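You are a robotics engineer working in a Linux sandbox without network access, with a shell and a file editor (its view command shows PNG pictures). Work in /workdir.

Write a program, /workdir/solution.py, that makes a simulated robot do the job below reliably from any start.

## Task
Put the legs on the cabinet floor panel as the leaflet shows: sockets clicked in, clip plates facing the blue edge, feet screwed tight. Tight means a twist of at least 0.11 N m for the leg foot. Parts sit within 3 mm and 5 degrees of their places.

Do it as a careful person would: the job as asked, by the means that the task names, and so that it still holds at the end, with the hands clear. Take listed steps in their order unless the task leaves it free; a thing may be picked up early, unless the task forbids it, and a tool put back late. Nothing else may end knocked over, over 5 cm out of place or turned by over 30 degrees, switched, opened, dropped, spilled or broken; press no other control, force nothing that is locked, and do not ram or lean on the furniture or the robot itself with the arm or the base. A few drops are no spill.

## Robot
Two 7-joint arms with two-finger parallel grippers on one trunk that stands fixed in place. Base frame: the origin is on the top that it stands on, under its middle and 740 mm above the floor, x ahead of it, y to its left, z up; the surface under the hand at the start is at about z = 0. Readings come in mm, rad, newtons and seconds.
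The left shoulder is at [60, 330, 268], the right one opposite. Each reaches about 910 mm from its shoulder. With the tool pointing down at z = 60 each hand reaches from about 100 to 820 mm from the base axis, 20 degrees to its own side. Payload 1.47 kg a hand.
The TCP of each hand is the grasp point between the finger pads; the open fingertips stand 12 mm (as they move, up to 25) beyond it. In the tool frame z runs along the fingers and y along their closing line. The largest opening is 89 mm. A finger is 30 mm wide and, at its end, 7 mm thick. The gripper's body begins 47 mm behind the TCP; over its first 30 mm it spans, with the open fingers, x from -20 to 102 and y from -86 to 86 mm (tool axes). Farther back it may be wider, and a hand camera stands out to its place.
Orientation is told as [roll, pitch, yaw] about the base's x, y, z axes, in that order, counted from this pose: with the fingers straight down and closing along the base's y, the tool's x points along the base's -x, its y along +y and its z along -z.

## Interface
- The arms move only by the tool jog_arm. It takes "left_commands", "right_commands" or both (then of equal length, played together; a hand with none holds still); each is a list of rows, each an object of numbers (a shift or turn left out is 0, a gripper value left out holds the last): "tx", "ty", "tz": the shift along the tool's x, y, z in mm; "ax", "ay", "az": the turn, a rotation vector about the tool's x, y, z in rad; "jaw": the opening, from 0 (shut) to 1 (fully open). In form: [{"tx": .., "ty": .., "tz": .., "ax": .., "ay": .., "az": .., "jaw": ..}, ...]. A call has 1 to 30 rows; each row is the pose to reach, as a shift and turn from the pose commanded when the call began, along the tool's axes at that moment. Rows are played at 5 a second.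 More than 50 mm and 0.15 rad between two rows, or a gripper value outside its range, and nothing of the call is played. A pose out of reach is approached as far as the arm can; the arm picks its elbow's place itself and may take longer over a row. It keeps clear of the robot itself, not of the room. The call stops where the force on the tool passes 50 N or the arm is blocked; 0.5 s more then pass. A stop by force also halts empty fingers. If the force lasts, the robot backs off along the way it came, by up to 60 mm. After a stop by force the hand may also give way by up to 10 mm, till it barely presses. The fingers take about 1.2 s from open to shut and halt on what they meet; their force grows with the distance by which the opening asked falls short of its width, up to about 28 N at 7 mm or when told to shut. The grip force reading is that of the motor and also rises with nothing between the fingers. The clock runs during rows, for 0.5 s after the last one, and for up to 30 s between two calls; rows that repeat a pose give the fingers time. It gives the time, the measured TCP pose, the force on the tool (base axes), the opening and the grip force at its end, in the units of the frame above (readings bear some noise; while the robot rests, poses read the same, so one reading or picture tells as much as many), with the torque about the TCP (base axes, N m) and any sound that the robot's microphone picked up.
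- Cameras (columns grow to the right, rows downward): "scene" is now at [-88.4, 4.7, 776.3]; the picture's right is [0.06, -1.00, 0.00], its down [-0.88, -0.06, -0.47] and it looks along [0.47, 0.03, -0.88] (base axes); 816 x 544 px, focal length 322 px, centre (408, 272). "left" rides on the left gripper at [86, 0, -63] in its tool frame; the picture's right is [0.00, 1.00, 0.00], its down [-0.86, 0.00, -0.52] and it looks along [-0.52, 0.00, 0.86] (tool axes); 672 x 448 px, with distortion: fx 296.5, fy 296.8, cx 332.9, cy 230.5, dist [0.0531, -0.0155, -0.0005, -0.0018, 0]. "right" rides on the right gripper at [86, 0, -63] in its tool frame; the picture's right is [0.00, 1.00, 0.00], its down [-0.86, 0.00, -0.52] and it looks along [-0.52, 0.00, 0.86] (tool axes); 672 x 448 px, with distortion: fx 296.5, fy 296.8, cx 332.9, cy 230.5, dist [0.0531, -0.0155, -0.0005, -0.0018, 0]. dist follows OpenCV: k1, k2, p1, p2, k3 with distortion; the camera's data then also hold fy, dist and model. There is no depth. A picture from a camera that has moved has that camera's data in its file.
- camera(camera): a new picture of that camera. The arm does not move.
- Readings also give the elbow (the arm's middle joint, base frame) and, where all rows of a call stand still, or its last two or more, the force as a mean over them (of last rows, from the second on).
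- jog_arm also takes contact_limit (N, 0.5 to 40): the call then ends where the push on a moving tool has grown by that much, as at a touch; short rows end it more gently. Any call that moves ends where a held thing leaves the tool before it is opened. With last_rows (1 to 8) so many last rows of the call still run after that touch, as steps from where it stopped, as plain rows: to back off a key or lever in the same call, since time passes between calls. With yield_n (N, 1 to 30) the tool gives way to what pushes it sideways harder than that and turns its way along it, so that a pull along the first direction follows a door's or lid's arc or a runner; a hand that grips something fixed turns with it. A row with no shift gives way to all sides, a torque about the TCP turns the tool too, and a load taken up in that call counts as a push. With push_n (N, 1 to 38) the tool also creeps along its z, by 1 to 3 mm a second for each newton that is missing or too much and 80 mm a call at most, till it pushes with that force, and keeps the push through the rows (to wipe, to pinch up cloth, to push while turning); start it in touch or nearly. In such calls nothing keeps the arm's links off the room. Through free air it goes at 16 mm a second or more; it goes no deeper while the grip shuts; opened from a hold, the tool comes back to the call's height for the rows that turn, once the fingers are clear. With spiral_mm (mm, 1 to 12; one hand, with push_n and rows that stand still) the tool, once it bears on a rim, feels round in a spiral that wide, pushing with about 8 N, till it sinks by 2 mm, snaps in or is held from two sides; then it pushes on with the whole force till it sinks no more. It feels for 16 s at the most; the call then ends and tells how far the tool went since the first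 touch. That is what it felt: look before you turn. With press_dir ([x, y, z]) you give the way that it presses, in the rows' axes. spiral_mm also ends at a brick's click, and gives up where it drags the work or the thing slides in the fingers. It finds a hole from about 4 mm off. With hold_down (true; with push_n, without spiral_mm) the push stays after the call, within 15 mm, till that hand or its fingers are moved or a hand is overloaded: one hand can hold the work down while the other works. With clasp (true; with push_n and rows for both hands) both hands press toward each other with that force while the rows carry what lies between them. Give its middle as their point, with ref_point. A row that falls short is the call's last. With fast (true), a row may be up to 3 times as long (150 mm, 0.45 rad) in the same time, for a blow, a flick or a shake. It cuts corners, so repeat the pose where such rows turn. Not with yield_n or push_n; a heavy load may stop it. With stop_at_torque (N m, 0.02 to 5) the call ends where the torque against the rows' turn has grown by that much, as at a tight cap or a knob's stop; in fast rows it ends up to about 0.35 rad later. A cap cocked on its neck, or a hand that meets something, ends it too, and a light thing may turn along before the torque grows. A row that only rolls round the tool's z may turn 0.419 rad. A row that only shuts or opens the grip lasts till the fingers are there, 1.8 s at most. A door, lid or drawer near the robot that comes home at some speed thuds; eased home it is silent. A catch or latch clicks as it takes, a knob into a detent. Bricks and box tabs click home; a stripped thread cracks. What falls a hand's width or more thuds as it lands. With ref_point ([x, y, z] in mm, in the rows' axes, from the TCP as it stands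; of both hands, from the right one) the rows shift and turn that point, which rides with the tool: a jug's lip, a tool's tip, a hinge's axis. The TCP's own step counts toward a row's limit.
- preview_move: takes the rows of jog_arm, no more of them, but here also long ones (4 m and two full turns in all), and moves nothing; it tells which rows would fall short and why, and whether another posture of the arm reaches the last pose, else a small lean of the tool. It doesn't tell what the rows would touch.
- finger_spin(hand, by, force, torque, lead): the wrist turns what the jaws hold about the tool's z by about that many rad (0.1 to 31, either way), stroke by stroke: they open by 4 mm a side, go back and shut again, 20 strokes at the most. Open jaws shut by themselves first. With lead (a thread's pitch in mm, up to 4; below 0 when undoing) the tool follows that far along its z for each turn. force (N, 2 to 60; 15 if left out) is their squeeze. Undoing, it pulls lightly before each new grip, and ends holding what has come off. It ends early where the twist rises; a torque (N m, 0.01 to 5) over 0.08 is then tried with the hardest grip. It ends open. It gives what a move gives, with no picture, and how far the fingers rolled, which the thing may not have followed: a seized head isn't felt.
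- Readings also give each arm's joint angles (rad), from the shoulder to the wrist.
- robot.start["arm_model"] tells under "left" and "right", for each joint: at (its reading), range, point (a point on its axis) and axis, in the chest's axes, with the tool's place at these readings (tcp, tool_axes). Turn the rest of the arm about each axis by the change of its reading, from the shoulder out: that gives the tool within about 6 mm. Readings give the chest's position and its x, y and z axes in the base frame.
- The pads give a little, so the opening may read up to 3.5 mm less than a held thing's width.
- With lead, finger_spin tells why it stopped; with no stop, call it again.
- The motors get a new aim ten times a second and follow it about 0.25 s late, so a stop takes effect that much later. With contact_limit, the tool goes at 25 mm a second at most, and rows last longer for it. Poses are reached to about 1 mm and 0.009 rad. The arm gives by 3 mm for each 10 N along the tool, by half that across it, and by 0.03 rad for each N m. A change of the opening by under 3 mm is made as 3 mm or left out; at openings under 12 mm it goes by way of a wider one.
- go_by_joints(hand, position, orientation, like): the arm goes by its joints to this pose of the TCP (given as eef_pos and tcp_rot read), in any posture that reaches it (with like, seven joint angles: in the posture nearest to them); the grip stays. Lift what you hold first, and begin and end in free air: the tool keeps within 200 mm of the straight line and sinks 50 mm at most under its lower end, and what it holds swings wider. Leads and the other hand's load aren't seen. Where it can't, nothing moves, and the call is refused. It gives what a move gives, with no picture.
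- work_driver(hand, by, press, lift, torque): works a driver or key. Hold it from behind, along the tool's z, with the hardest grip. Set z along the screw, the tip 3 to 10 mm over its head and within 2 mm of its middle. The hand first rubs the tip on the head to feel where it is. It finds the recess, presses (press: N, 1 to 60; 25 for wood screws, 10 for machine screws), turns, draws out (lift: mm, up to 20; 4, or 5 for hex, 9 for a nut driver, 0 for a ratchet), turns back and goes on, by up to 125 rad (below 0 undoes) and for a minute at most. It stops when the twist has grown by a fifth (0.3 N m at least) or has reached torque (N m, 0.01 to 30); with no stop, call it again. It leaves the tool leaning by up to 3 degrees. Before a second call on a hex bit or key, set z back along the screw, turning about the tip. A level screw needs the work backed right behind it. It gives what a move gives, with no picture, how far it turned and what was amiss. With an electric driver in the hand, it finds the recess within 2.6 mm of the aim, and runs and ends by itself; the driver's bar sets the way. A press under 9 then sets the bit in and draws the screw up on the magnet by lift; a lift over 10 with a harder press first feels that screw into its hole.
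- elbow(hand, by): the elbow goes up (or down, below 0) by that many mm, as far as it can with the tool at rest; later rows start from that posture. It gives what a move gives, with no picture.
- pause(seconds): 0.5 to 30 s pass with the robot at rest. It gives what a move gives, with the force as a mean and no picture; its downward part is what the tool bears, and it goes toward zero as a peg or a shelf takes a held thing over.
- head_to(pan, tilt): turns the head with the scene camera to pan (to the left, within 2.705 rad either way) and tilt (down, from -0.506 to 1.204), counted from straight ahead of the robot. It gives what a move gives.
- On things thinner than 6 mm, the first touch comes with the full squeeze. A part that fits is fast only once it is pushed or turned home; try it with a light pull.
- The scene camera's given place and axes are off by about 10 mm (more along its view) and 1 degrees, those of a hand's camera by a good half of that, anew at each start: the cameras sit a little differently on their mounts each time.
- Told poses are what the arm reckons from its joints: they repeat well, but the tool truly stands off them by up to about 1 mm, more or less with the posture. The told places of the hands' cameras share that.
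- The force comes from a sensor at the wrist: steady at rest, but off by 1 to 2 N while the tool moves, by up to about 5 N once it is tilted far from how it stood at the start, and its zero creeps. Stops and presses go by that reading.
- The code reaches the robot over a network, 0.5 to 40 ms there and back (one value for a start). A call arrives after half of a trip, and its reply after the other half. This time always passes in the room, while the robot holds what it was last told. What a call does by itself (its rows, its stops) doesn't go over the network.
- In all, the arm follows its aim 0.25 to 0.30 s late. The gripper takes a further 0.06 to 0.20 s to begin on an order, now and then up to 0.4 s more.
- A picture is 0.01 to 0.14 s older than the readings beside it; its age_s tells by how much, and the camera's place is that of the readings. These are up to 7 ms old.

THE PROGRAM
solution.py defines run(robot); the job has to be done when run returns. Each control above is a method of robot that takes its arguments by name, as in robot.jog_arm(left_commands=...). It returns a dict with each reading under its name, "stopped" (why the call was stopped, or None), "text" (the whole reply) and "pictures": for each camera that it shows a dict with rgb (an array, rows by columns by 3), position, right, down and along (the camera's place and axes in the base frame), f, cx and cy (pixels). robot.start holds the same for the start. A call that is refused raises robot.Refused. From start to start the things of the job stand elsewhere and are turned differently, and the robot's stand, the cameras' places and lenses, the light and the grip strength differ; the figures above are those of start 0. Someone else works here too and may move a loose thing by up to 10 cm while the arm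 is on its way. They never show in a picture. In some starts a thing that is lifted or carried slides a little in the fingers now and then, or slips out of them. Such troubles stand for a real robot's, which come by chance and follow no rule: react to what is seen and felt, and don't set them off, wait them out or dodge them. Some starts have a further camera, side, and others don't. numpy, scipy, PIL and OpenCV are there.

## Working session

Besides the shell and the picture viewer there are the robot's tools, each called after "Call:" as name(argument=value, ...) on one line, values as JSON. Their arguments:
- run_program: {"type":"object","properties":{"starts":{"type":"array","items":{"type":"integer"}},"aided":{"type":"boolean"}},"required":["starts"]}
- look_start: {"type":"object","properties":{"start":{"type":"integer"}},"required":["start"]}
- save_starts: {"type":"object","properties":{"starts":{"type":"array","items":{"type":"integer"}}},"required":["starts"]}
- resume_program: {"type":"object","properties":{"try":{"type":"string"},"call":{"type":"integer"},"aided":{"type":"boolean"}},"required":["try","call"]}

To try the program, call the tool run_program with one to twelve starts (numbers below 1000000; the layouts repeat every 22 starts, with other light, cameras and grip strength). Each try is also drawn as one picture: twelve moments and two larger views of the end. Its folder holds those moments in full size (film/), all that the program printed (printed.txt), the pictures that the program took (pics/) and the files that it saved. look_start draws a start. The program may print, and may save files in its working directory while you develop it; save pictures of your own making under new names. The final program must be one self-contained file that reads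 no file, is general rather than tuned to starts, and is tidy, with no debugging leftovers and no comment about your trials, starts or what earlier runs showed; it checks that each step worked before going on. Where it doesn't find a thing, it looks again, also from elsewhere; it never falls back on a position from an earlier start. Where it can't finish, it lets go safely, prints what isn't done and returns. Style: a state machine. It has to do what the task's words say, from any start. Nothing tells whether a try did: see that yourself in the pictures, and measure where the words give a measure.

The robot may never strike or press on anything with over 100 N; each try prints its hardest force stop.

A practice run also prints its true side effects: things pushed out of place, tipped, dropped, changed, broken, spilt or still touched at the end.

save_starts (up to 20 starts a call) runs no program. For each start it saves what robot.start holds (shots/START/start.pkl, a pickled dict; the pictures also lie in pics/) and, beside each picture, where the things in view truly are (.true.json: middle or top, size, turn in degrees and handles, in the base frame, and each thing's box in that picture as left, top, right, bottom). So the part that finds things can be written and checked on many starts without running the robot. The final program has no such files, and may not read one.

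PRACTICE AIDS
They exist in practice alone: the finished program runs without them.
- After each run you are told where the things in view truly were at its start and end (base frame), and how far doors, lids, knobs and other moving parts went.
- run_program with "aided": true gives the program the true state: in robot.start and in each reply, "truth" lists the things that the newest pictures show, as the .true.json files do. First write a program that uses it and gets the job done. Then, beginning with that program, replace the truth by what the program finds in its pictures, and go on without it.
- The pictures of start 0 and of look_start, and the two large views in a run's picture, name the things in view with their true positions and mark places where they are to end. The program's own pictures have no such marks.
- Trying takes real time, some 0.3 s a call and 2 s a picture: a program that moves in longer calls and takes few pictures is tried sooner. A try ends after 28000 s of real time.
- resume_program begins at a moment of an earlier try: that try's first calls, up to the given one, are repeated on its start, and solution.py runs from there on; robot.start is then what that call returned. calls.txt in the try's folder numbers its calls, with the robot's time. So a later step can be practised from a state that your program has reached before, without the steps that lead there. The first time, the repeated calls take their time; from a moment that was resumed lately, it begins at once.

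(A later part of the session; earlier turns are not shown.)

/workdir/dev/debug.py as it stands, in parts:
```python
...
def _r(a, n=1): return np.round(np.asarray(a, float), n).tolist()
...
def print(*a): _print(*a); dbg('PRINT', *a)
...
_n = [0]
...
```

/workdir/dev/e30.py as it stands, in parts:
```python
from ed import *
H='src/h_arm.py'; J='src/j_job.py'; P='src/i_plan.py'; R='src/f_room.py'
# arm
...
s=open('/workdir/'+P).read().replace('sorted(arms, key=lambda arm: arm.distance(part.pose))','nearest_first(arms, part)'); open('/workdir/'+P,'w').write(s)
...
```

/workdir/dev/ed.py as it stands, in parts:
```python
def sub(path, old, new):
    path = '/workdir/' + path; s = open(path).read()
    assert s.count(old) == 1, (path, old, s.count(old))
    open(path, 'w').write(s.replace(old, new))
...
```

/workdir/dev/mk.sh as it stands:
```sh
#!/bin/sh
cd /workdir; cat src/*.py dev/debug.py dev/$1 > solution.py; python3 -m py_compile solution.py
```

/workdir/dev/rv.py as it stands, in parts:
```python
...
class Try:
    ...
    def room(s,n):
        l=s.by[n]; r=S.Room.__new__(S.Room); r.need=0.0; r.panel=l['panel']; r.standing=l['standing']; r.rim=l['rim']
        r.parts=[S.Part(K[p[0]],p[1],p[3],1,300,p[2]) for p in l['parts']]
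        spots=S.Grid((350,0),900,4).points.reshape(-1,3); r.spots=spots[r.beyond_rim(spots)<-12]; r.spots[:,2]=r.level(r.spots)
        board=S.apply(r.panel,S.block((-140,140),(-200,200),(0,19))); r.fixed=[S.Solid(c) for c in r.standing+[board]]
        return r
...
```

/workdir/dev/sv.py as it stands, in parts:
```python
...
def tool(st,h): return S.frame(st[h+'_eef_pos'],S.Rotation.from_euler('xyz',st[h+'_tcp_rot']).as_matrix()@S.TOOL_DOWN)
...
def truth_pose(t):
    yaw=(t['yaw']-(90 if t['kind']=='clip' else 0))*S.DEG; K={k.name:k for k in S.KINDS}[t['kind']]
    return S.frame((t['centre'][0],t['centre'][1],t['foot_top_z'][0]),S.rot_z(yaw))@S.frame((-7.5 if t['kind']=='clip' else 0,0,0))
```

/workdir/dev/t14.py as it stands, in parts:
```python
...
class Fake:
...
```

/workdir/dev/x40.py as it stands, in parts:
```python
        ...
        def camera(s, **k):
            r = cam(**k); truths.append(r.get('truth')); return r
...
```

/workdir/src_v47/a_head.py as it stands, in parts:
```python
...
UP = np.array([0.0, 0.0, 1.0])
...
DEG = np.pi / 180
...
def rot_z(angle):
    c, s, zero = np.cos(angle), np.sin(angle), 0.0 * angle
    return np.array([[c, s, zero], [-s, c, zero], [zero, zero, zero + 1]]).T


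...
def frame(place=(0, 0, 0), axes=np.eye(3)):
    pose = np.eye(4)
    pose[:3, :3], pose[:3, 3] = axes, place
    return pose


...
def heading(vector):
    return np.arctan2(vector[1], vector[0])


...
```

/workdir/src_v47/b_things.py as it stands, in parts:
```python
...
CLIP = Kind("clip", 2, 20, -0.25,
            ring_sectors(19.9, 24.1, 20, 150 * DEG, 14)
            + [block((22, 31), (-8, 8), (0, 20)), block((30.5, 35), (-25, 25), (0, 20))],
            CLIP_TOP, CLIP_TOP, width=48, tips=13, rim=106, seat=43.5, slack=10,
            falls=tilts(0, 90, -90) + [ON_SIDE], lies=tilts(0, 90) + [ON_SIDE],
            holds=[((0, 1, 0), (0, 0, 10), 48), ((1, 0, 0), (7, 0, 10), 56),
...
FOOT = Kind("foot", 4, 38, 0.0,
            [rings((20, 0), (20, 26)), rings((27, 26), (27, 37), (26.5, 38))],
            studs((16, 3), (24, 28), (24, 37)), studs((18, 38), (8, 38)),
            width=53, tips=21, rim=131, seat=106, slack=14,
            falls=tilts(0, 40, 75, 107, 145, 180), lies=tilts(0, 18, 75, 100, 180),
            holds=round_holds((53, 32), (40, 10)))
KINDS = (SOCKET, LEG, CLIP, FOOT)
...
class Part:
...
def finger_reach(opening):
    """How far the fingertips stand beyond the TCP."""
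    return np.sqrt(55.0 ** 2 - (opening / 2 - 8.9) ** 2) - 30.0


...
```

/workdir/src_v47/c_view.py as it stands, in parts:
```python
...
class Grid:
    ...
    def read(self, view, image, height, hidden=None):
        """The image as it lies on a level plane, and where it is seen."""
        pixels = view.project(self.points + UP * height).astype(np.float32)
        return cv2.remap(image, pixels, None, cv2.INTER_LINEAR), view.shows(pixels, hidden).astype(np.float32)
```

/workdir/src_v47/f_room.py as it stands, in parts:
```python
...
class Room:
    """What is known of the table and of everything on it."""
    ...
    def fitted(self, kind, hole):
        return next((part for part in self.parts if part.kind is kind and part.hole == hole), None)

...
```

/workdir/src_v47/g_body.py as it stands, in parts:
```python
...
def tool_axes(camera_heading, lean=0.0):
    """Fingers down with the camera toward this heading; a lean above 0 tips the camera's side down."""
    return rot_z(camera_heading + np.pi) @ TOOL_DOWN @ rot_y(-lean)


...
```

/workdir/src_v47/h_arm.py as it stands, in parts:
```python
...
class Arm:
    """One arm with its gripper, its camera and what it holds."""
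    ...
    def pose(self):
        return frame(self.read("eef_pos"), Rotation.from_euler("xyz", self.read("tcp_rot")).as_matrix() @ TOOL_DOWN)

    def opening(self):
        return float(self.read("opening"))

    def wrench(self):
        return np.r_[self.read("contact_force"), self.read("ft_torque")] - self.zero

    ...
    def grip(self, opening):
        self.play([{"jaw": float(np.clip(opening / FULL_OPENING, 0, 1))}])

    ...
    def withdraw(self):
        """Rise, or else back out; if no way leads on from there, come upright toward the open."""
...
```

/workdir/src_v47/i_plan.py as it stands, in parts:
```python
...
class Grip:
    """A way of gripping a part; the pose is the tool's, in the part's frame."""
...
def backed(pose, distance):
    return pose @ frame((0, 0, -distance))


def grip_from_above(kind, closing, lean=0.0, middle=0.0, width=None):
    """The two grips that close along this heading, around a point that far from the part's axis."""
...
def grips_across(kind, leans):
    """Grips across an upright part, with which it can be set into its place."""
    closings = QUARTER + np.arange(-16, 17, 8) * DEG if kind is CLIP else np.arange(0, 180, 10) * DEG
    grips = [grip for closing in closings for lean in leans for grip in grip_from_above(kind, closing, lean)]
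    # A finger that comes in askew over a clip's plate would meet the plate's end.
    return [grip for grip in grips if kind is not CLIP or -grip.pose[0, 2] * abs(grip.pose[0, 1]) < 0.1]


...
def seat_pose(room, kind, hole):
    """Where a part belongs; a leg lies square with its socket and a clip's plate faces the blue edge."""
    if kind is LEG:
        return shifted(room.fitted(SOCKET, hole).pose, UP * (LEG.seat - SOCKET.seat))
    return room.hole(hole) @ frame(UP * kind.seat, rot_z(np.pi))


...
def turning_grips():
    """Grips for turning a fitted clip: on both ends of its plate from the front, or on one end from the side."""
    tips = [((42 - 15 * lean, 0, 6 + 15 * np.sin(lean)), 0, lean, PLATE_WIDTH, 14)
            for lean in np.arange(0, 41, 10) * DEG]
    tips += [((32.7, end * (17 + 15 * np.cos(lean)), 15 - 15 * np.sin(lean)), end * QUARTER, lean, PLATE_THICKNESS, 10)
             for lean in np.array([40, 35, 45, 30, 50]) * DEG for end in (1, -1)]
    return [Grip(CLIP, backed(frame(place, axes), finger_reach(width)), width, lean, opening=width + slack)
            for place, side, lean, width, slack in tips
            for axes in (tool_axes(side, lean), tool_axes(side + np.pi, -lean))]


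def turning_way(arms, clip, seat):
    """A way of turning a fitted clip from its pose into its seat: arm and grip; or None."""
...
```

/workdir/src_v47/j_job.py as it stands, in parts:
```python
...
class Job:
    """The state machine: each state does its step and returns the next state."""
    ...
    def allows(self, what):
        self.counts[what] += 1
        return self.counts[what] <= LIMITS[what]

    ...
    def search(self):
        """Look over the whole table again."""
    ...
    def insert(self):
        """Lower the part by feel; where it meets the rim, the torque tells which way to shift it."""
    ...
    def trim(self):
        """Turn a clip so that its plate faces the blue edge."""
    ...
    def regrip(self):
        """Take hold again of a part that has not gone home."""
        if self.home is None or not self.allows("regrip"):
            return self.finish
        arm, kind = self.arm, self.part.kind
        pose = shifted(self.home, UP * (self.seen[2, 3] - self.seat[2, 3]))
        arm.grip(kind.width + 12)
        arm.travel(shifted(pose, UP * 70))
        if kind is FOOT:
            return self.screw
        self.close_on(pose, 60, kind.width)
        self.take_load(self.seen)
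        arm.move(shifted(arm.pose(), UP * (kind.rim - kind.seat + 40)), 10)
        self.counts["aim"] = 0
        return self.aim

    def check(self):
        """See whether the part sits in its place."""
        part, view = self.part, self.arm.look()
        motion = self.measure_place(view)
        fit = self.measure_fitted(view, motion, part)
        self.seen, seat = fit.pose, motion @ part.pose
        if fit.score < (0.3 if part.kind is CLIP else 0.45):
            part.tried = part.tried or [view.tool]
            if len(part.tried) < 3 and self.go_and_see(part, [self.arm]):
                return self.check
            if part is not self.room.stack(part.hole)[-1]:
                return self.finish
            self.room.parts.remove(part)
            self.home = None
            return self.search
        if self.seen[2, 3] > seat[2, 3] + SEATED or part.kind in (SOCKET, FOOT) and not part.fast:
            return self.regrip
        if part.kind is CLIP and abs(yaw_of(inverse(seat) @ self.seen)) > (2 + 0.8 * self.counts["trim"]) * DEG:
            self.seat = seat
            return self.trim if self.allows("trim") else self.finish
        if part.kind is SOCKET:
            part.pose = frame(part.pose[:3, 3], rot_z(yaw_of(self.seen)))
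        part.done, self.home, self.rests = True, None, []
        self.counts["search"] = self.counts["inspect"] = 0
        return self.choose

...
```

```bash
cd /workdir && cut -c1-210 runs/051_start517/debug.txt | head -75; ls runs/051_start517/pics | grep png | tr '\n' ' '
```

```text
== trim cpu1
   1 t624 l jog1  [186.3 312.5 178.3] [0.1 -30.7 -169.1] F[2.0 1.1 -2.9] T[-0.18 0.47 0.06] op56.7  
   2 t625 l jog4  [237.4 237.3 218.2] [0.0 -30.7 -169.2] F[2.0 1.5 -3.0] T[-0.25 0.47 0.10] op56.3  
   3 t627 l go_  [247.6 278.2 150.6] [0.0 -40.3 156.2] F[3.6 1.5 -3.0] T[-0.08 0.67 0.30] op56.3  
   4 t630 l jog3 cont8 [204.5 296.1 96.2] [0.1 -39.5 155.7] F[4.0 1.7 -2.5] T[-0.12 0.66 0.33] op56.3  
   5 t631 l jog2  [205.1 297.7 96.2] [0.1 -39.5 155.7] F[3.7 1.7 -3.1] T[-0.09 0.69 0.31] op56.3  
   6 t632 l jog2  [204.2 296.6 95.9] [0.1 -39.5 155.7] F[4.0 1.7 -3.0] T[-0.09 0.71 0.33] op56.3  
   7 t633 l jog2  [205.2 296.8 95.7] [0.1 -39.5 155.7] F[3.5 1.3 -3.0] T[-0.05 0.65 0.28] op56.7  
   8 t635 l jog8 cont6 [189.1 303.9 74.4] [0.1 -39.6 155.7] F[0.2 0.2 0.4] T[-0.05 -0.02 0.02] op56.3  
   9 t637 l jog1  [188.8 304.1 74.3] [0.1 -39.6 155.7] F[0.0 0.6 0.5] T[-0.06 -0.01 0.03] op47.2  
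   10 t638 l jog4  [189.1 304.4 74.3] [0.0 -40.1 159.9] F[0.0 0.5 -0.1] T[-0.06 0.02 0.02] op47.2  
   11 t639 l jog1  [189.1 304.4 74.3] [0.0 -40.1 159.9] F[0.0 0.3 -0.1] T[-0.05 0.02 0.01] op58.4  
   12 t640 l jog4  [249.5 283.2 151.2] [0.0 -40.0 159.8] F[0.0 0.2 0.1] T[-0.05 0.01 -0.01] op58.4  
PRINT closing 70 lean 40 left: -4.0 -> goal 0 got (0.0, [169.0, 310.0, 53.0], 0) need 0 check
== trim cpu2
   13 t642 l jog1  [249.5 283.5 150.5] [0.0 -40.1 159.9] F[-0.1 0.2 -0.2] T[-0.04 0.03 -0.01] op58.4  
   14 t645 l jog3 cont8 [205.1 298.4 95.7] [0.0 -40.1 159.9] F[-0.1 0.8 -0.1] T[-0.09 0.01 0.04] op58.4  
   15 t646 l jog2  [206.9 298.8 95.7] [0.0 -40.1 160.4] F[-0.2 0.5 0.2] T[-0.09 -0.02 0.02] op58.4  
   16 t647 l jog2  [205.7 298.6 95.7] [0.0 -40.1 160.3] F[-0.2 0.2 -0.1] T[-0.05 0.00 0.00] op58.4  
   17 t649 l jog8 cont6 [188.7 304.7 73.6] [0.0 -40.1 160.4] F[0.5 0.2 -0.2] T[0.00 0.09 0.02] op58.4  
   18 t651 l jog1  [188.4 304.7 73.6] [-0.3 -39.8 160.6] F[0.5 0.3 0.1] T[-0.01 0.08 0.04] op47.2  
   19 t652 l jog2  [189.2 305.1 74.6] [0.0 -40.3 159.8] F[-0.4 0.4 -0.1] T[0.00 0.04 0.02] op47.2  
   20 t653 l jog1  [189.2 305.1 74.5] [0.0 -40.3 159.8] F[0.2 0.4 -0.1] T[-0.03 0.04 0.03] op58.1  
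   21 t654 l jog4  [249.4 283.3 151.1] [0.0 -39.8 159.8] F[0.2 0.6 -0.2] T[-0.04 0.04 0.04] op58.1  
PRINT closing 70 lean 40 left: 0.0 -> goal 0 got (-1.0, [169.0, 310.0, 53.0], 0) need 0 check
== trim cpu2
PRINT closing 70 lean 40 left: -1.0 -> goal 6 got (-1.0, [169.0, 310.0, 53.0], 0) need 1.0 check
== trim cpu2
   22 t655 l jog1  [249.0 283.2 150.9] [0.0 -39.8 159.8] F[0.0 0.7 -0.2] T[-0.07 0.02 0.05] op58.1  
   23 t656 l jog1  [249.0 282.2 151.1] [0.0 -39.8 159.3] F[-0.1 0.4 -0.2] T[-0.02 0.00 0.02] op58.1  
   24 t660 l jog3 cont8 [204.8 297.9 96.1] [0.2 -40.1 159.0] F[0.3 0.5 0.0] T[-0.03 0.04 0.05] op58.1  
   25 t661 l jog2  [205.6 298.4 96.2] [0.2 -40.1 159.0] F[0.5 0.2 -0.2] T[0.00 0.07 0.03] op58.1  
   26 t663 l jog8 cont6 [188.9 304.6 73.0] [0.2 -40.1 159.0] F[-0.3 0.0 0.3] T[-0.01 -0.05 -0.01] op58.1  
   27 t665 l jog1  [189.1 304.5 73.1] [0.2 -40.1 159.0] F[-0.2 -0.1 0.6] T[0.00 -0.05 -0.01] op47.2  
   28 t666 l jog2  [188.4 305.5 74.2] [0.2 -40.1 159.5] F[-0.1 0.2 0.1] T[-0.04 -0.03 0.01] op47.2  
   29 t667 l jog1  [188.9 304.5 74.1] [0.2 -40.1 159.5] F[0.1 0.3 0.4] T[-0.05 -0.01 0.03] op58.4  
   30 t668 l jog4  [248.9 283.4 151.7] [0.2 -39.8 160.0] F[-0.4 -0.2 -0.1] T[0.03 -0.03 -0.04] op58.4  
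PRINT closing 70 lean 40 left: -1.0 -> goal 0 got (-1.0, [169.0, 310.0, 53.0], 0) need 0 check
== trim cpu2
   31 t669 l jog1  [248.8 283.9 151.3] [0.2 -39.9 160.0] F[-0.7 -0.2 -0.1] T[0.02 -0.06 -0.06] op58.4  
   32 t670 l jog1  [250.9 286.9 150.8] [-0.2 -40.0 163.3] F[0.0 0.2 -0.3] T[-0.03 0.05 0.00] op58.4  
   33 t673 l jog3 cont8 [205.8 300.2 96.4] [-0.2 -40.1 162.7] F[0.0 0.2 0.2] T[-0.04 -0.01 0.00] op58.4  
   34 t675 l jog8 cont6 [187.9 305.7 73.3] [-0.2 -40.1 162.7] F[0.1 -0.6 0.1] T[0.07 0.02 -0.05] op58.4  
   35 t677 l jog1  [187.8 306.0 73.4] [-0.2 -40.1 162.7] F[0.2 -0.4 0.2] T[0.06 0.03 -0.04] op46.9  
   36 t679 l jog4  [187.9 304.0 73.7] [-0.2 -40.2 158.1] F[-2.4 1.3 0.3] T[0.08 0.05 0.01] op46.9  
   37 t680 l jog1  [188.8 304.6 74.5] [-0.2 -40.2 158.1] F[0.1 0.0 -0.2] T[0.03 0.03 0.02] op57.7  
   38 t681 l jog4  [248.3 280.0 150.8] [0.3 -39.9 158.2] F[0.0 -0.4 -0.4] T[0.07 0.04 -0.02] op57.7  
PRINT closing 74 lean 40 left: -1.0 -> goal -6 got (-6.0, [170.0, 310.0, 53.0], 0) need 0 check
== trim cpu2
PRINT closing 74 lean 40 left: -6.0 -> goal 0 got (-6.0, [170.0, 310.0, 53.0], 0) need 1.0 check
== trim cpu3
   39 t682 l jog1  [248.5 280.1 150.8] [0.3 -40.0 158.2] F[0.0 -0.5 -0.4] T[0.09 0.03 -0.03] op57.7  
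   40 t683 l jog2  [243.5 271.2 150.5] [0.1 -39.6 149.6] F[-0.3 -0.6 0.3] T[0.11 -0.08 -0.02] op57.7  
   41 t687 l jog3 cont8 [202.5 293.8 96.5] [-0.4 -40.1 150.6] F[0.1 -0.5 0.2] T[0.10 -0.04 0.02] op57.7  
   42 t688 l jog2  [204.1 293.0 96.4] [-0.4 -40.0 150.6] F[0.0 -0.4 0.2] T[0.09 -0.05 0.02] op57.7  
   43 t688 l jog2  [202.6 294.2 96.4] [-0.4 -40.1 150.6] F[-0.1 -0.2 0.4] T[0.07 -0.07 0.03] op57.7  
   44 t690 l jog2  [203.9 293.4 96.5] [-0.4 -40.0 150.6] F[-0.4 -0.2 0.1] T[0.07 -0.08 0.02] op57.7  
   45 t692 l jog8 cont6 [187.8 303.4 73.4] [-0.4 -40.1 150.6] F[0.3 -0.2 -0.1] T[0.03 0.05 0.00] op57.7  
   46 t694 l jog1  [187.9 303.4 73.5] [-0.4 -40.1 150.6] F[0.5 0.1 0.3] T[0.00 0.06 0.03] op47.6  
   47 t696 l jog7  [189.3 304.3 74.7] [0.0 -39.9 159.8] F[1.3 -0.6 -0.2] T[0.01 0.09 -0.06] op47.6  
   48 t697 l jog1  [189.0 304.5 74.8] [0.0 -39.8 159.8] F[1.9 0.7 0.4] T[-0.04 0.05 -0.01] op57.7  
   49 t698 l jog4  [248.8 282.8 150.7] [0.1 -40.0 159.8] F[0.3 0.0 0.2] T[-0.06 0.04 -0.03] op57.7  
PRINT closing 66 lean 40 left: -6.0 -> goal 4 got (47.0, [171.0, 305.0, 53.0], 0) need 0 check
== trim cpu3
PRINT closing 66 lean 40 left: 47.0 -> goal 0 got (47.0, [171.0, 305.0, 53.0], 0) need 1.0 check
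== trim cpu3
PRINT closing 62 lean 40 left: 47.0 -> goal -4 got (47.0, [171.0, 305.0, 53.0], 0) need 1.0 check
== trim cpu3
PRINT closing 62 lean 40 left: 47.0 -> goal 0 got (47.0, [171.0, 305.0, 53.0], 0) need 1.0 check
== trim cpu3
PRINT closing 74 lean 30 left: 47.0 -> goal 5 got (47.0, [171.0, 305.0, 53.0], 0) need 1.0 check
== trim cpu3
PRINT closing 74 lean 30 left: 47.0 -> goal 0 got (47.0, [171.0, 305.0, 53.0], 0) need 1.0 check
== trim cpu3
   50 t700 l jog1  [249.5 283.3 150.4] [0.0 -40.0 159.8] F[0.5 -0.2 -0.1] T[-0.03 0.09 -0.03] op57.7  
412_left.png 413_left.png 428_left.png 439_left.png 440_left.png 452_left.png 462_left.png 463_left.png 477_left.png 478_left.png 479_left.png 480_left.png 481_left.png 482_left.png 490_left.png 491_left.png 492_left.png 493_left.png 
```

```bash
cd /workdir && cat > dev/t122.py <<'E'
import re,glob,numpy as np
rows=[]
for f in sorted(glob.glob('runs/0[234]*/debug.txt')):
    cur=None
    for l in open(f):
        if l.startswith('== pick'):
            m=re.search(r'(left|right) clip .* hole (\d) lean (-?\d+)',l)
            cur=dict(run=f.split('/')[1],lean=int(m[3]),d=[],s=[],yaw=None) if m else None
        elif cur and l.startswith('  load clip'):
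            m=re.search(r's(-?[\d.]+) in tool.*yaw(-?[\d.]+) moved \[.*?\] \[(.*?)\]',l)
            cur['d'].append(float(m[3].split(',')[2])); cur['s'].append(float(m[1])); cur['yaw']=float(m[2])
        elif cur and l.startswith('  fitted clip'):
            m=re.search(r's(-?[\d.]+) off \[.*?\] \[(.*?)\]',l)
            if float(m[1])>0.3:
                cur['err']=float(m[2].split(',')[2]); rows.append(cur); cur=None
        elif l.startswith('== recover') or l.startswith('== put_down'): cur=None
for name,sel in (('upright',lambda r:r['lean']==0),('leaning',lambda r:r['lean']!=0)):
    R=[r for r in rows if sel(r) and r['d'] and abs(r['err'])<15]; d=np.array([sum(r['d']) for r in R]); e=np.array([r['err'] for r in R])
    print(name,len(R),'err rms %.2f'%np.sqrt((e**2).mean()),'without updates %.2f'%np.sqrt(((e+d)**2).mean()),'half %.2f'%np.sqrt(((e+d/2)**2).mean()),'drift rms %.2f'%np.sqrt((d**2).mean()))
    if name=='leaning':
        for r in R: print(' ',r['run'],r['lean'],r['yaw'],r['s'],r['d'],'err',r['err'],'-> without %.1f'%(r['err']+sum(r['d'])))
E
python3 dev/t122.py
```

```text
upright 149 err rms 3.00 without updates 3.25 half 3.08 drift rms 1.13
leaning 30 err rms 1.53 without updates 1.43 half 0.96 drift rms 2.25
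  026_start106 30 161.7 [0.8, 0.25] [0.0, 0.2] err 0.6 -> without 0.8
  028_start14 30 162.0 [0.59, 0.28] [-0.5, 0.3] err 0.6 -> without 0.4
  029_start16 30 163.3 [0.33, 0.21] [-3.1, 1.3] err 2.4 -> without 0.6
  032_start18 30 161.3 [0.63, 0.26] [0.7, -0.5] err 0.6 -> without 0.8
  033_start115 30 161.9 [0.36, 0.26] [-0.3, -0.3] err 0.7 -> without 0.1
  033_start18 30 160.6 [0.66, 0.23] [1.2, -0.3] err -0.1 -> without 0.8
  036_start121 30 -164.1 [0.31, 0.55] [-0.1, 2.2] err -1.0 -> without 1.1
  037_start137 30 160.4 [0.79, 0.39] [-2.9, 4.1] err -0.1 -> without 1.1
  037_start143 30 -162.3 [0.33, 0.4] [-0.7, 1.4] err -0.4 -> without 0.3
  037_start146 30 162.5 [0.49, 0.26] [-1.9, 0.8] err 1.3 -> without 0.2
  037_start148 30 161.5 [0.69, 0.27] [0.1, 0.1] err 0.1 -> without 0.3
  037_start150 30 160.7 [0.75, 0.3] [0.3, 0.5] err 0.3 -> without 1.1
  039_start181 30 -165.5 [0.41, 0.52] [1.9, 1.2] err -2.7 -> without 0.4
  040_start203 30 160.8 [0.76, 0.26] [1.0, -0.5] err 0.6 -> without 1.1
  040_start209 30 -168.8 [0.47, 0.38] [0.2, 6.4] err -2.1 -> without 4.5
  040_start209 30 -168.4 [0.58, 0.56] [1.3, 4.3] err -1.2 -> without 4.4
  040_start212 30 162.3 [0.59, 0.2] [-0.3, -0.1] err 1.0 -> without 0.6
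  040_start214 30 163.2 [0.55, 0.2] [0.5, -1.6] err 1.6 -> without 0.5
  040_start216 30 161.9 [0.64, 0.2] [-1.2, 1.1] err 0.8 -> without 0.7
  041_start225 30 160.0 [0.7, 0.33] [0.4, 1.0] err -1.0 -> without 0.4
  041_start231 30 -161.7 [0.28, 0.51] [-0.0, 0.3] err 0.4 -> without 0.7
  041_start238 30 159.7 [0.71, 0.4] [-0.0, 1.8] err -1.3 -> without 0.5
  042_start247 30 162.4 [0.85, 0.21] [-2.3, 1.6] err 1.0 -> without 0.3
  042_start258 30 161.5 [0.59, 0.28] [-0.4, 0.8] err -1.4 -> without -1.0
  042_start260 30 -165.3 [0.81, 0.57] [0.3, 3.2] err -2.3 -> without 1.2
  043_start269 30 161.1 [0.61, 0.2] [0.5, 0.1] err 0.5 -> without 1.1
  043_start275 30 -167.4 [0.38, 0.49] [1.6, 3.3] err -2.7 -> without 2.2
  043_start278 30 -163.5 [0.68, 0.6] [-1.4, 3.1] err -3.5 -> without -1.8
  043_start280 30 161.1 [0.61, 0.29] [0.3, 0.1] err -0.3 -> without 0.1
  043_start282 30 -164.6 [0.76, 0.63] [-0.2, 3.0] err -3.4 -> without -0.6
```

```bash
cd /workdir && python3 - <<'E'
import sys; sys.path.insert(0,'dev')
from ed import sub
sub('src/i_plan.py','''    """Grips for turning a fitted clip: on both ends of its plate from the front, or on one end from the side."""''',
'''    """Grips for turning a fitted clip: on both ends of its plate, on one end from the side, or across its ring."""''')
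sub('src/i_plan.py','''    return [Grip(CLIP, backed(frame(place, axes), finger_reach(width)), width, lean, opening=width + slack)
            for place, side, lean, width, slack in tips
            for axes in (tool_axes(side, lean), tool_axes(side + np.pi, -lean))]
''','''    on_plate = [Grip(CLIP, backed(frame(place, axes), finger_reach(width)), width, lean, opening=width + slack)
                for place, side, lean, width, slack in tips
                for axes in (tool_axes(side, lean), tool_axes(side + np.pi, -lean))]
    on_ring = grips_across(CLIP, np.array([30, 40, -30, -40]) * DEG)
    return on_plate + [replace(grip, opening=CLIP.width + 10) for grip in on_ring if grip.pose[0, 2] > 0]
''')
sub('src/j_job.py','''            return self.trim if self.allows("trim") else self.finish''','''            return self.trim if self.allows("trim") else self.regrip''')
sub('src/j_job.py','''        self.counts["aim"] = 0
        return self.aim
''','''        self.counts["aim"] = self.counts["trim"] = 0
        return self.aim
''')
E
awk 'length>120' src/*.py; cd dev; cat > t123.py <<'E'
from t17 import *
G=S.turning_grips()
for k in map(int,sys.argv[1:]):
  for nk in (3,4):
    P,lf,tb,T=W[k]; room=S.Room(P,lf,tb)
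    for kind in S.KINDS[:nk]:
        for h in range(kind.count): room.parts.append(S.Part(kind,S.seat_pose(room,kind,h),hole=h,done=True))
    if nk==3: room.parts+=[S.Part(S.FOOT,truth_pose(t)) for t in T if t['kind']!='leaflet' and K[t['kind']] is S.FOOT]
    J=S.Job(Fake()); J.room=room
    for a in J.arms: a.room=room
    for hole in (0,1):
        out=[]
        for err in ((-12,-6,-3,3,6,12) if len(sys.argv)==2 else (-4,4)):
            seat=S.seat_pose(room,S.CLIP,hole); clip=seat@S.frame(axes=S.rot_z(err*S.DEG))
            for need in (0,1):
                room.need=need; w=S.turning_way(J.arms,clip,seat)
                if w: break
            out.append(f"{err}:"+(f"{w[0].hand[0]} w{w[1].width:.0f} l{w[1].lean/S.DEG:.0f} c{S.heading(w[1].pose[:3,1])/S.DEG%180:.0f}{' NEED'*need}" if w else 'NONE'))
        print(k,'feet' if nk==4 else 'bare',hole,' | '.join(out),flush=True)
E
python3 t123.py 11; (python3 t123.py 0 1 2 3 4 5 6 7 8 9 10 > /tmp/a.txt & python3 t123.py 12 13 14 15 16 17 18 19 20 21 > /tmp/b.txt; wait); grep -h "w48\|NEED\|NONE" /tmp/a.txt /tmp/b.txt; cat /tmp/a.txt /tmp/b.txt | wc -l
```

```text
11 bare 0 -12:l w48 l30 c74 | -6:l w48 l30 c74 | -3:l w48 l30 c74 | 3:r w48 l-40 c74 | 6:r w48 l-40 c74 | 12:r w48 l-40 c74
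11 bare 1 -12:l w50 l0 c90 | -6:l w50 l0 c90 | -3:l w50 l0 c90 | 3:l w50 l0 c90 | 6:l w50 l0 c90 | 12:l w50 l0 c90
11 feet 0 -12:r w48 l-40 c74 | -6:r w48 l-40 c74 | -3:r w48 l-40 c74 | 3:l w48 l-40 c106 | 6:l w48 l-40 c106 | 12:l w48 l-40 c106
11 feet 1 -12:l w50 l20 c90 | -6:l w50 l20 c90 | -3:l w50 l20 c90 | 3:l w50 l20 c90 | 6:l w50 l20 c90 | 12:l w50 l20 c90
84
```

```bash
cd /workdir && cat > dev/x51.py <<'E'

# the planned ring grips on the seated clip, judged by the true yaw
FEET = False
def _run(robot):
    job = Job(robot)
    leaflet = np.array([[0.9987, 0.0516, 0.0, 524.9], [-0.0516, 0.9987, 0.0, 131.6], [0, 0, 1, 0], [0, 0, 0, 1.0]])
    room = job.room = Room(frame((260, 170, 0)), leaflet, np.array([[-166.0, -432], [626, -432], [626, 768], [-166, 768]]))
    for arm in job.arms: arm.room = room
    for kind in KINDS[:3 + FEET]:
        for h in range(kind.count):
            pose = room.hole(h) @ frame(UP * kind.seat, rot_z(np.pi))
            room.parts.append(Part(kind, pose, hole=h, done=True))
    if not FEET:
        for x, y in ((53, 228), (144, -68), (72, 432), (411, -185)): room.parts.append(Part(FOOT, frame((x, y, 0))))
    job.arm, job.part, job.hole = job.arms[0], room.fitted(CLIP, 0), 0
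    seat = job.part.pose
    def true_yaw():
        for cam in (job.arm.hand, 'scene', 'right', 'left'):
            T = robot.camera(camera=cam).get('truth') or []
            T = T['things'] if isinstance(T, dict) else T
            for t in T:
                if t['name'] == 'toe kick clip' and t['centre'][1] > 250:
                    return t['yaw'] + 90, t['centre'], t['tilt']
    job.go_and_see = lambda *a, **k: True
    way = turning_way
    used = [None]
    def logged(*a):
        w = way(*a); used[0] = w and f"{w[0].hand} w{w[1].width:.0f} l{w[1].lean/DEG:.0f} c{heading(w[1].pose[:3,1])/DEG%180:.0f}"; return w
    globals()['turning_way'] = logged
    now = true_yaw()
    def trial(goal):
        nonlocal now
        job.seen, job.seat = seat @ frame(axes=rot_z(now[0] * DEG)), seat @ frame(axes=rot_z(goal * DEG))
        room.need = 0
        try:
            state = job.trim().__name__
        except Setback as s:
            state = str(s); job.arm.grip(58); job.arm.withdraw()
        after = true_yaw()
        print(f'{used[0]}: {now[0]} -> goal {goal} got {after} need {room.need} {state}')
        now = after
    for goal in (0, -6, 0, 4, 0, -9, 0, 7, 0, -3, 0, -6): trial(goal)
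    if not FEET:
        grips = [replace(g, opening=58) for g in grip_from_above(CLIP, 66 * DEG, 40 * DEG)]
        globals()['turning_grips'] = lambda: grips
        call = Arm.call
        def watched(self, control, **k):
            r = call(self, control, **k)
            if self.pose()[2, 3] < 100: print('   ', _n[0], _r(self.pose()[:3, 3]), self.opening(), true_yaw())
            return r
        Arm.call = watched
        trial(4)
E
dev/mk.sh x51.py
```

```text
(no output)
```

Call:
resume_program(try="050_start517", call=368, aided=true)

```text
start 517: the program ran to its end; ended at 805 s after 120 calls; force stops 0; side effects: none; picture: runs/052_start517/film.png
truly, at the start (base frame, mm): cabinet leg middle [383.0, 615.0, 52.0], turned 101.0 degrees; toe kick clip middle [165.0, 398.0, 10.0], turned 128.0 degrees; cabinet leg middle [324.0, -237.0, 52.0], turned -45.0 degrees; toe kick clip middle [55.0, -132.0, 10.0], turned 94.0 degrees; cabinet leg middle [182.0, 552.0, 52.0], turned 80.0 degrees; cabinet leg middle [53.0, -204.0, 52.0], turned -85.0 degrees; leg socket middle [292.0, 568.0, 18.0], turned -23.0 degrees; leg foot middle [53.0, 228.0, 19.0], turned -119.0 degrees; leg socket middle [231.0, -320.0, 18.0], turned -106.0 degrees; leg foot middle [144.0, -68.0, 19.0], turned -55.0 degrees; leg socket middle [540.0, 462.0, 18.0], turned -110.0 degrees; leg foot middle [72.0, 432.0, 19.0], turned 33.0 degrees; leg socket middle [240.0, -168.0, 18.0], turned -82.0 degrees; leg foot middle [411.0, -185.0, 19.0], turned -70.0 degrees; leaflet middle [525.0, 131.0, 133.0], turned -93.0 degrees
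truly, at the end (base frame, mm): cabinet leg middle [345.0, 30.0, 78.0], turned 160.0 degrees; toe kick clip middle [176.0, 303.0, 53.0], turned 3.0 degrees; cabinet leg middle [175.0, 30.0, 78.0], turned 97.0 degrees; toe kick clip middle [168.0, 30.0, 53.0], turned -88.0 degrees; cabinet leg middle [345.0, 310.0, 78.0], turned -113.0 degrees; cabinet leg middle [175.0, 310.0, 78.0], turned 166.0 degrees; leg socket middle [345.0, 310.0, 26.0], turned 157.0 degrees; leg foot middle [53.0, 228.0, 19.0], turned -119.0 degrees; leg socket middle [175.0, 310.0, 26.0], turned -104.0 degrees; leg foot middle [144.0, -68.0, 19.0], turned -55.0 degrees; leg socket middle [345.0, 30.0, 26.0], turned -111.0 degrees; leg foot middle [72.0, 432.0, 19.0], turned 33.0 degrees; leg socket middle [175.0, 30.0, 26.0], turned -82.0 degrees; leg foot middle [411.0, -185.0, 19.0], turned -70.0 degrees; leaflet middle [525.0, 131.0, 133.0], turned -93.0 degrees
left w48 l30 c74: -4.0 -> goal 0 got (-1.0, [170.0, 311.0, 53.0], 0) need 0 check
left w48 l30 c74: -1.0 -> goal -6 got (-6.0, [170.0, 311.0, 53.0], 0) need 0 check
left w48 l30 c74: -6.0 -> goal 0 got (0.0, [170.0, 310.0, 53.0], 0) need 0 check
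right w48 l-40 c74: 0.0 -> goal 4 got (3.0, [169.0, 310.0, 53.0], 0) need 0 check
right w48 l-40 c74: 3.0 -> goal 0 got (1.0, [170.0, 310.0, 53.0], 0) need 0 check
right w48 l30 c74: 1.0 -> goal -9 got (-9.0, [170.0, 311.0, 53.0], 0) need 0 check
right w48 l30 c74: -9.0 -> goal 0 got (-1.0, [170.0, 310.0, 53.0], 0) need 0 check
right w48 l-40 c74: -1.0 -> goal 7 got (48.0, [170.0, 304.0, 53.0], 0) need 0 check
left w4 l40 c180: 48.0 -> goal 0 got (93.0, [176.0, 303.0, 53.0], 0) need 1.0 the left arm did not arrive: it fell short
None: 93.0 -> goal -3 got (93.0, [176.0, 303.0, 53.0], 0) need 1.0 check
None: 93.0 -> goal 0 got (93.0, [176.0, 303.0, 53.0], 0) need 1.0 check
None: 93.0 -> goal -6 got (93.0, [176.0, 303.0, 53.0], 0) need 1.0 check
None: 93.0 -> goal 4 got (93.0, [176.0, 303.0, 53.0], 0) need 1.0 check
```

```bash
cd /workdir && cp solution_final_v47.py.txt solution.py && md5sum solution.py
```

```text
6d118790589bf896873b68b7b32a1242  solution.py
```

```bash
cd /workdir && grep -n "" runs/052_start517/debug.txt | cut -c1-200 | sed -n '/goal 0 got (-1.0, \[170.0, 310/,$p' | head -48
```

```text
86:PRINT right w48 l30 c74: -9.0 -> goal 0 got (-1.0, [170.0, 310.0, 53.0], 0) need 0 check
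87:== trim cpu7
88:   73 t748 r jog1  [233.7 293.3 163.1] [0.2 -29.7 164.1] F[0.0 0.0 0.2] T[-0.02 0.01 0.00] op57.7  
89:   74 t749 r jog1  [233.9 293.6 186.3] [0.4 -29.7 164.1] F[-0.3 0.1 -0.3] T[-0.02 -0.03 0.01] op57.7  
90:   75 t750 r jog1  [233.7 293.5 213.5] [0.2 -29.7 164.1] F[-0.1 -0.4 0.5] T[0.03 -0.04 -0.03] op57.7  
91:   76 t755 r go_  [250.4 286.8 150.7] [-0.1 39.9 -17.1] F[0.0 0.0 0.1] T[0.01 0.01 -0.01] op57.7  
92:   77 t758 r jog3 cont8 [206.0 300.7 95.7] [-0.1 40.0 -17.2] F[0.1 -0.1 0.2] T[0.01 0.03 -0.01] op57.7  
93:   78 t761 r jog8 cont6 [189.4 305.6 74.1] [-0.1 39.9 -17.2] F[-0.3 0.1 -0.1] T[-0.01 -0.03 0.01] op57.7  
94:   79 t762 r jog1  [189.7 305.6 74.5] [-0.1 39.9 -17.2] F[-0.1 -0.1 0.1] T[0.01 -0.03 -0.01] op46.9  
95:   80 t764 r jog6  [190.4 307.3 74.3] [0.0 40.0 -8.7] F[1.8 -1.7 3.0] T[-0.13 0.00 0.13] op46.9  
96:   81 t765 r jog1  [188.7 308.0 73.9] [0.0 40.0 -8.7] F[-0.2 0.5 0.6] T[-0.01 -0.03 -0.02] op57.7  
97:   82 t767 r jog5  [253.8 297.4 150.6] [0.0 40.3 -9.2] F[-0.1 0.0 0.1] T[-0.01 -0.03 -0.01] op57.7  
98:PRINT right w48 l-40 c74: -1.0 -> goal 7 got (48.0, [170.0, 304.0, 53.0], 0) need 0 check
99:== trim cpu9
100:   83 t770 r jog1  [253.5 297.4 150.3] [0.0 40.3 -9.2] F[-0.3 -0.2 0.0] T[0.02 -0.04 -0.03] op88.5  
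101:   84 t772 r jog3  [253.1 297.3 204.8] [-0.1 40.3 -9.2] F[-0.2 -0.1 -0.4] T[0.00 0.00 -0.01] op88.5  
102:   85 t775 r go_  [293.4 -465.1 349.5] [0.2 0.1 150.0] F[-0.6 0.1 0.7] T[-0.05 -0.17 0.01] op88.5  
103:   86 t777 l jog1  [293.7 464.9 350.2] [-0.1 0.1 -149.9] F[-3.0 -2.6 1.6] T[0.30 -0.55 -0.18] op14.3  
104:   87 t779 l go_  [233.3 212.7 144.2] [0.2 -40.1 137.7] F[0.4 -0.7 -0.5] T[0.20 0.05 0.09] op14.3  
105:   88 t783 l jog3 cont8 [199.9 244.5 89.1] [0.2 -40.0 137.9] F[0.9 -0.7 0.0] T[0.16 0.07 0.12] op14.3  
106:   89 t785 l jog7 cont6 [186.7 256.4 68.0] [0.2 -40.0 137.9] F[0.4 -0.3 -0.5] T[0.08 0.08 0.00] op14.3  
107:   90 t786 l jog1  [186.7 256.4 68.0] [0.0 -39.8 138.1] F[0.2 -0.3 -0.5] T[0.07 0.05 0.00] op5.2  
108:   91 t790 l jog18  [167.3 250.5 70.1] [-1.9 -38.7 107.8] F[26.9 -4.8 -0.8] T[0.14 -0.75 -0.47] op8.4  
109:   92 t791 l jog11  [163.6 250.3 70.8] [-1.2 -38.7 104.9] F[42.7 -10.4 0.3] T[0.03 -0.93 -0.90] op8.4  
110:   93 t793 l jog1  [159.1 254.0 68.9] [-0.5 -39.3 105.1] F[28.7 -9.7 -1.3] T[-0.06 -0.84 -0.64] op19.2  
111:   94 t794 l jog4  [133.7 210.0 140.0] [2.8 -41.3 89.9] F[-1.9 -1.2 0.9] T[0.14 -0.37 -0.12] op14.3  
112:   95 t796 l jog1  [134.5 209.9 140.3] [2.7 -41.3 89.8] F[-2.0 -1.3 1.1] T[0.12 -0.38 -0.13] op58.1  
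113:   96 t798 l jog6  [134.5 209.9 230.5] [2.7 -41.2 89.9] F[-1.8 -1.5 1.2] T[0.13 -0.36 -0.11] op58.1  
114:PRINT left w4 l40 c180: 48.0 -> goal 0 got (93.0, [176.0, 303.0, 53.0], 0) need 1.0 the left arm did not arrive: it fell short
115:== trim cpu11
116:PRINT None: 93.0 -> goal -3 got (93.0, [176.0, 303.0, 53.0], 0) need 1.0 check
117:== trim cpu13
118:PRINT None: 93.0 -> goal 0 got (93.0, [176.0, 303.0, 53.0], 0) need 1.0 check
119:== trim cpu16
120:PRINT None: 93.0 -> goal -6 got (93.0, [176.0, 303.0, 53.0], 0) need 1.0 check
121:== trim cpu18
122:PRINT None: 93.0 -> goal 4 got (93.0, [176.0, 303.0, 53.0], 0) need 1.0 check
```

```bash
cd /workdir && python3 - <<'E'
s=open('dev/x51.py').read()
s=s[:s.index("    for goal in (0, -6")]+'''    call = Arm.call
    def watched(self, control, **k):
        r = call(self, control, **k)
        if self.pose()[2, 3] < 100: print('   ', _n[0], _r(self.pose()[:3, 3]), self.opening(), _r(self.wrench()[:3]), true_yaw())
        return r
    Arm.call = watched
    for goal in (0, 7, -2, 7, -3, 6, -4, 7, 0, 8):
        trial(goal)
        if abs(now[0]) > 20: break
'''
open('dev/x52.py','w').write(s)
E
dev/mk.sh x52.py; cat > dev/t124.py <<'E'
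import re,glob,numpy as np
for f in sorted(glob.glob('runs/0[34]*/debug.txt')):
    last=None; prev=None
    for l in open(f):
        if l.startswith('== '): 
            name=l.split()[1]
            if name in('let_go','trim','review'): last=name
        elif l.startswith('  fitted clip') and last:
            m=re.search(r's(-?[\d.]+) off \[.*?\] \[(.*?)\]',l)
            if float(m[1])>0.3:
                e=float(m[2].split(',')[2]); print(last,e,f.split('/')[1]); last=None
E
python3 dev/t124.py > /tmp/e.txt; for k in let_go trim review; do echo $k $(grep -c ^$k /tmp/e.txt); grep ^$k /tmp/e.txt | awk '($2>4||$2<-4){printf "%s(%s) ",$2,$3}'; echo; done
```

```text
let_go 156
5.0(033_start112) 5.5(033_start116) -11.1(033_start117) 5.1(036_start114) -4.2(037_start134) 5.3(037_start138) -4.3(037_start146) 9.6(037_start147) 4.5(038_start144) -5.8(038_start162) 5.9(038_start173) -5.0(039_start145) 7.3(039_start180) 4.6(040_start200) 6.5(041_start220) -8.5(042_start247) 4.1(043_start267) 6.1(043_start278) 4.4(043_start280) 7.4(043_start282) 
trim 87
-7.4(042_start243) 9.7(042_start243) -7.3(042_start247) -5.7(042_start253) 7.8(042_start255) -15.9(042_start255) -12.9(042_start258) 8.3(042_start258) 
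review 125
-5.1(039_start180) 39.0(039_start183) 10.0(040_start203) 33.6(043_start269) 
```

Call:
resume_program(try="050_start517", call=368, aided=true)

```text
start 517: the program ran to its end; ended at 692 s after 65 calls; force stops 0; side effects: none; picture: runs/053_start517/film.png
truly, at the start (base frame, mm): cabinet leg middle [383.0, 615.0, 52.0], turned 101.0 degrees; toe kick clip middle [165.0, 398.0, 10.0], turned 128.0 degrees; cabinet leg middle [324.0, -237.0, 52.0], turned -45.0 degrees; toe kick clip middle [55.0, -132.0, 10.0], turned 94.0 degrees; cabinet leg middle [182.0, 552.0, 52.0], turned 80.0 degrees; cabinet leg middle [53.0, -204.0, 52.0], turned -85.0 degrees; leg socket middle [292.0, 568.0, 18.0], turned -23.0 degrees; leg foot middle [53.0, 228.0, 19.0], turned -119.0 degrees; leg socket middle [231.0, -320.0, 18.0], turned -106.0 degrees; leg foot middle [144.0, -68.0, 19.0], turned -55.0 degrees; leg socket middle [540.0, 462.0, 18.0], turned -110.0 degrees; leg foot middle [72.0, 432.0, 19.0], turned 33.0 degrees; leg socket middle [240.0, -168.0, 18.0], turned -82.0 degrees; leg foot middle [411.0, -185.0, 19.0], turned -70.0 degrees; leaflet middle [525.0, 131.0, 133.0], turned -93.0 degrees
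truly, at the end (base frame, mm): cabinet leg middle [345.0, 30.0, 78.0], turned 160.0 degrees; toe kick clip middle [172.0, 304.0, 53.0], turned -33.0 degrees; cabinet leg middle [175.0, 30.0, 78.0], turned 97.0 degrees; toe kick clip middle [168.0, 30.0, 53.0], turned -88.0 degrees; cabinet leg middle [345.0, 310.0, 78.0], turned -113.0 degrees; cabinet leg middle [175.0, 310.0, 78.0], turned 166.0 degrees; leg socket middle [345.0, 310.0, 26.0], turned 157.0 degrees; leg foot middle [53.0, 228.0, 19.0], turned -119.0 degrees; leg socket middle [175.0, 310.0, 26.0], turned -104.0 degrees; leg foot middle [144.0, -68.0, 19.0], turned -55.0 degrees; leg socket middle [345.0, 30.0, 26.0], turned -111.0 degrees; leg foot middle [72.0, 432.0, 19.0], turned 33.0 degrees; leg socket middle [175.0, 30.0, 26.0], turned -82.0 degrees; leg foot middle [411.0, -185.0, 19.0], turned -70.0 degrees; leaflet middle [525.0, 131.0, 133.0], turned -93.0 degrees
    5 [185.6, 306.2, 76.6] 56.3 [-0.4, -0.1, -0.3] (-4.0, [169.0, 310.0, 53.0], 0)
    6 [185.7, 306.2, 76.8] 46.5 [-0.3, 0.0, 0.1] (-4.0, [169.0, 311.0, 53.0], 0)
    7 [186.1, 306.7, 76.8] 46.5 [-0.3, 0.0, 0.1] (0.0, [169.0, 310.0, 53.0], 0)
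    8 [186.1, 306.7, 76.7] 57.7 [-0.3, -0.2, 0.0] (0.0, [169.0, 310.0, 53.0], 0)
left w48 l30 c74: -4.0 -> goal 0 got (0.0, [169.0, 310.0, 53.0], 0) need 0 check
    16 [206.7, 301.1, 95.3] 58.1 [0.4, -0.1, -1.0] (0.0, [169.0, 310.0, 53.0], 0)
    17 [188.5, 306.1, 74.1] 58.1 [-0.3, -0.1, -0.2] (0.0, [169.0, 310.0, 53.0], 0)
    18 [189.7, 306.1, 74.2] 46.5 [-0.1, 0.0, 0.3] (0.0, [170.0, 310.0, 53.0], 0)
    19 [190.2, 307.2, 74.2] 46.5 [2.4, -0.4, 2.3] (7.0, [170.0, 309.0, 53.0], 0)
    20 [189.5, 307.2, 73.5] 57.7 [0.0, 0.1, 0.1] (7.0, [170.0, 308.0, 53.0], 0)
right w48 l-40 c74: 0.0 -> goal 7 got (7.0, [170.0, 308.0, 53.0], 0) need 0 check
    23 [207.5, 305.6, 95.3] 57.7 [0.1, -0.1, 0.4] (7.0, [170.0, 308.0, 53.0], 0)
    24 [207.8, 304.5, 95.2] 57.7 [-0.2, 0.1, 0.2] (7.0, [170.0, 308.0, 53.0], 0)
    25 [190.0, 307.1, 74.2] 57.7 [0.2, -0.1, 0.0] (7.0, [170.0, 308.0, 53.0], 0)
    26 [190.3, 307.0, 74.5] 46.5 [0.0, -0.2, 0.1] (7.0, [170.0, 308.0, 53.0], 0)
    27 [188.5, 305.9, 74.3] 46.5 [0.3, 0.0, -0.6] (-2.0, [168.0, 311.0, 53.0], 0)
    28 [188.5, 305.9, 74.3] 57.7 [0.3, 0.2, -0.5] (-2.0, [169.0, 311.0, 53.0], 0)
right w48 l-40 c74: 7.0 -> goal -2 got (-2.0, [169.0, 311.0, 53.0], 0) need 0 check
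    31 [205.8, 300.3, 96.2] 57.7 [0.3, 0.1, -0.3] (-2.0, [169.0, 311.0, 53.0], 0)
    32 [188.6, 306.5, 73.2] 57.7 [-0.1, -0.1, 0.2] (-2.0, [169.0, 311.0, 53.0], 0)
    33 [189.3, 305.9, 73.8] 46.5 [-0.3, 0.0, 0.0] (-3.0, [169.0, 311.0, 53.0], 0)
    34 [190.3, 307.2, 74.4] 46.5 [2.1, -1.7, 0.4] (6.0, [170.0, 309.0, 53.0], 1)
    35 [189.0, 308.0, 74.4] 57.7 [0.4, 0.7, 1.4] (56.0, [171.0, 302.0, 55.0], 8)
right w48 l-40 c74: -2.0 -> goal 7 got (57.0, [172.0, 304.0, 53.0], 0) need 0 check
```

```bash
cd /workdir && cp solution_final_v47.py.txt solution.py && md5sum solution.py
```

```text
6d118790589bf896873b68b7b32a1242  solution.py
```

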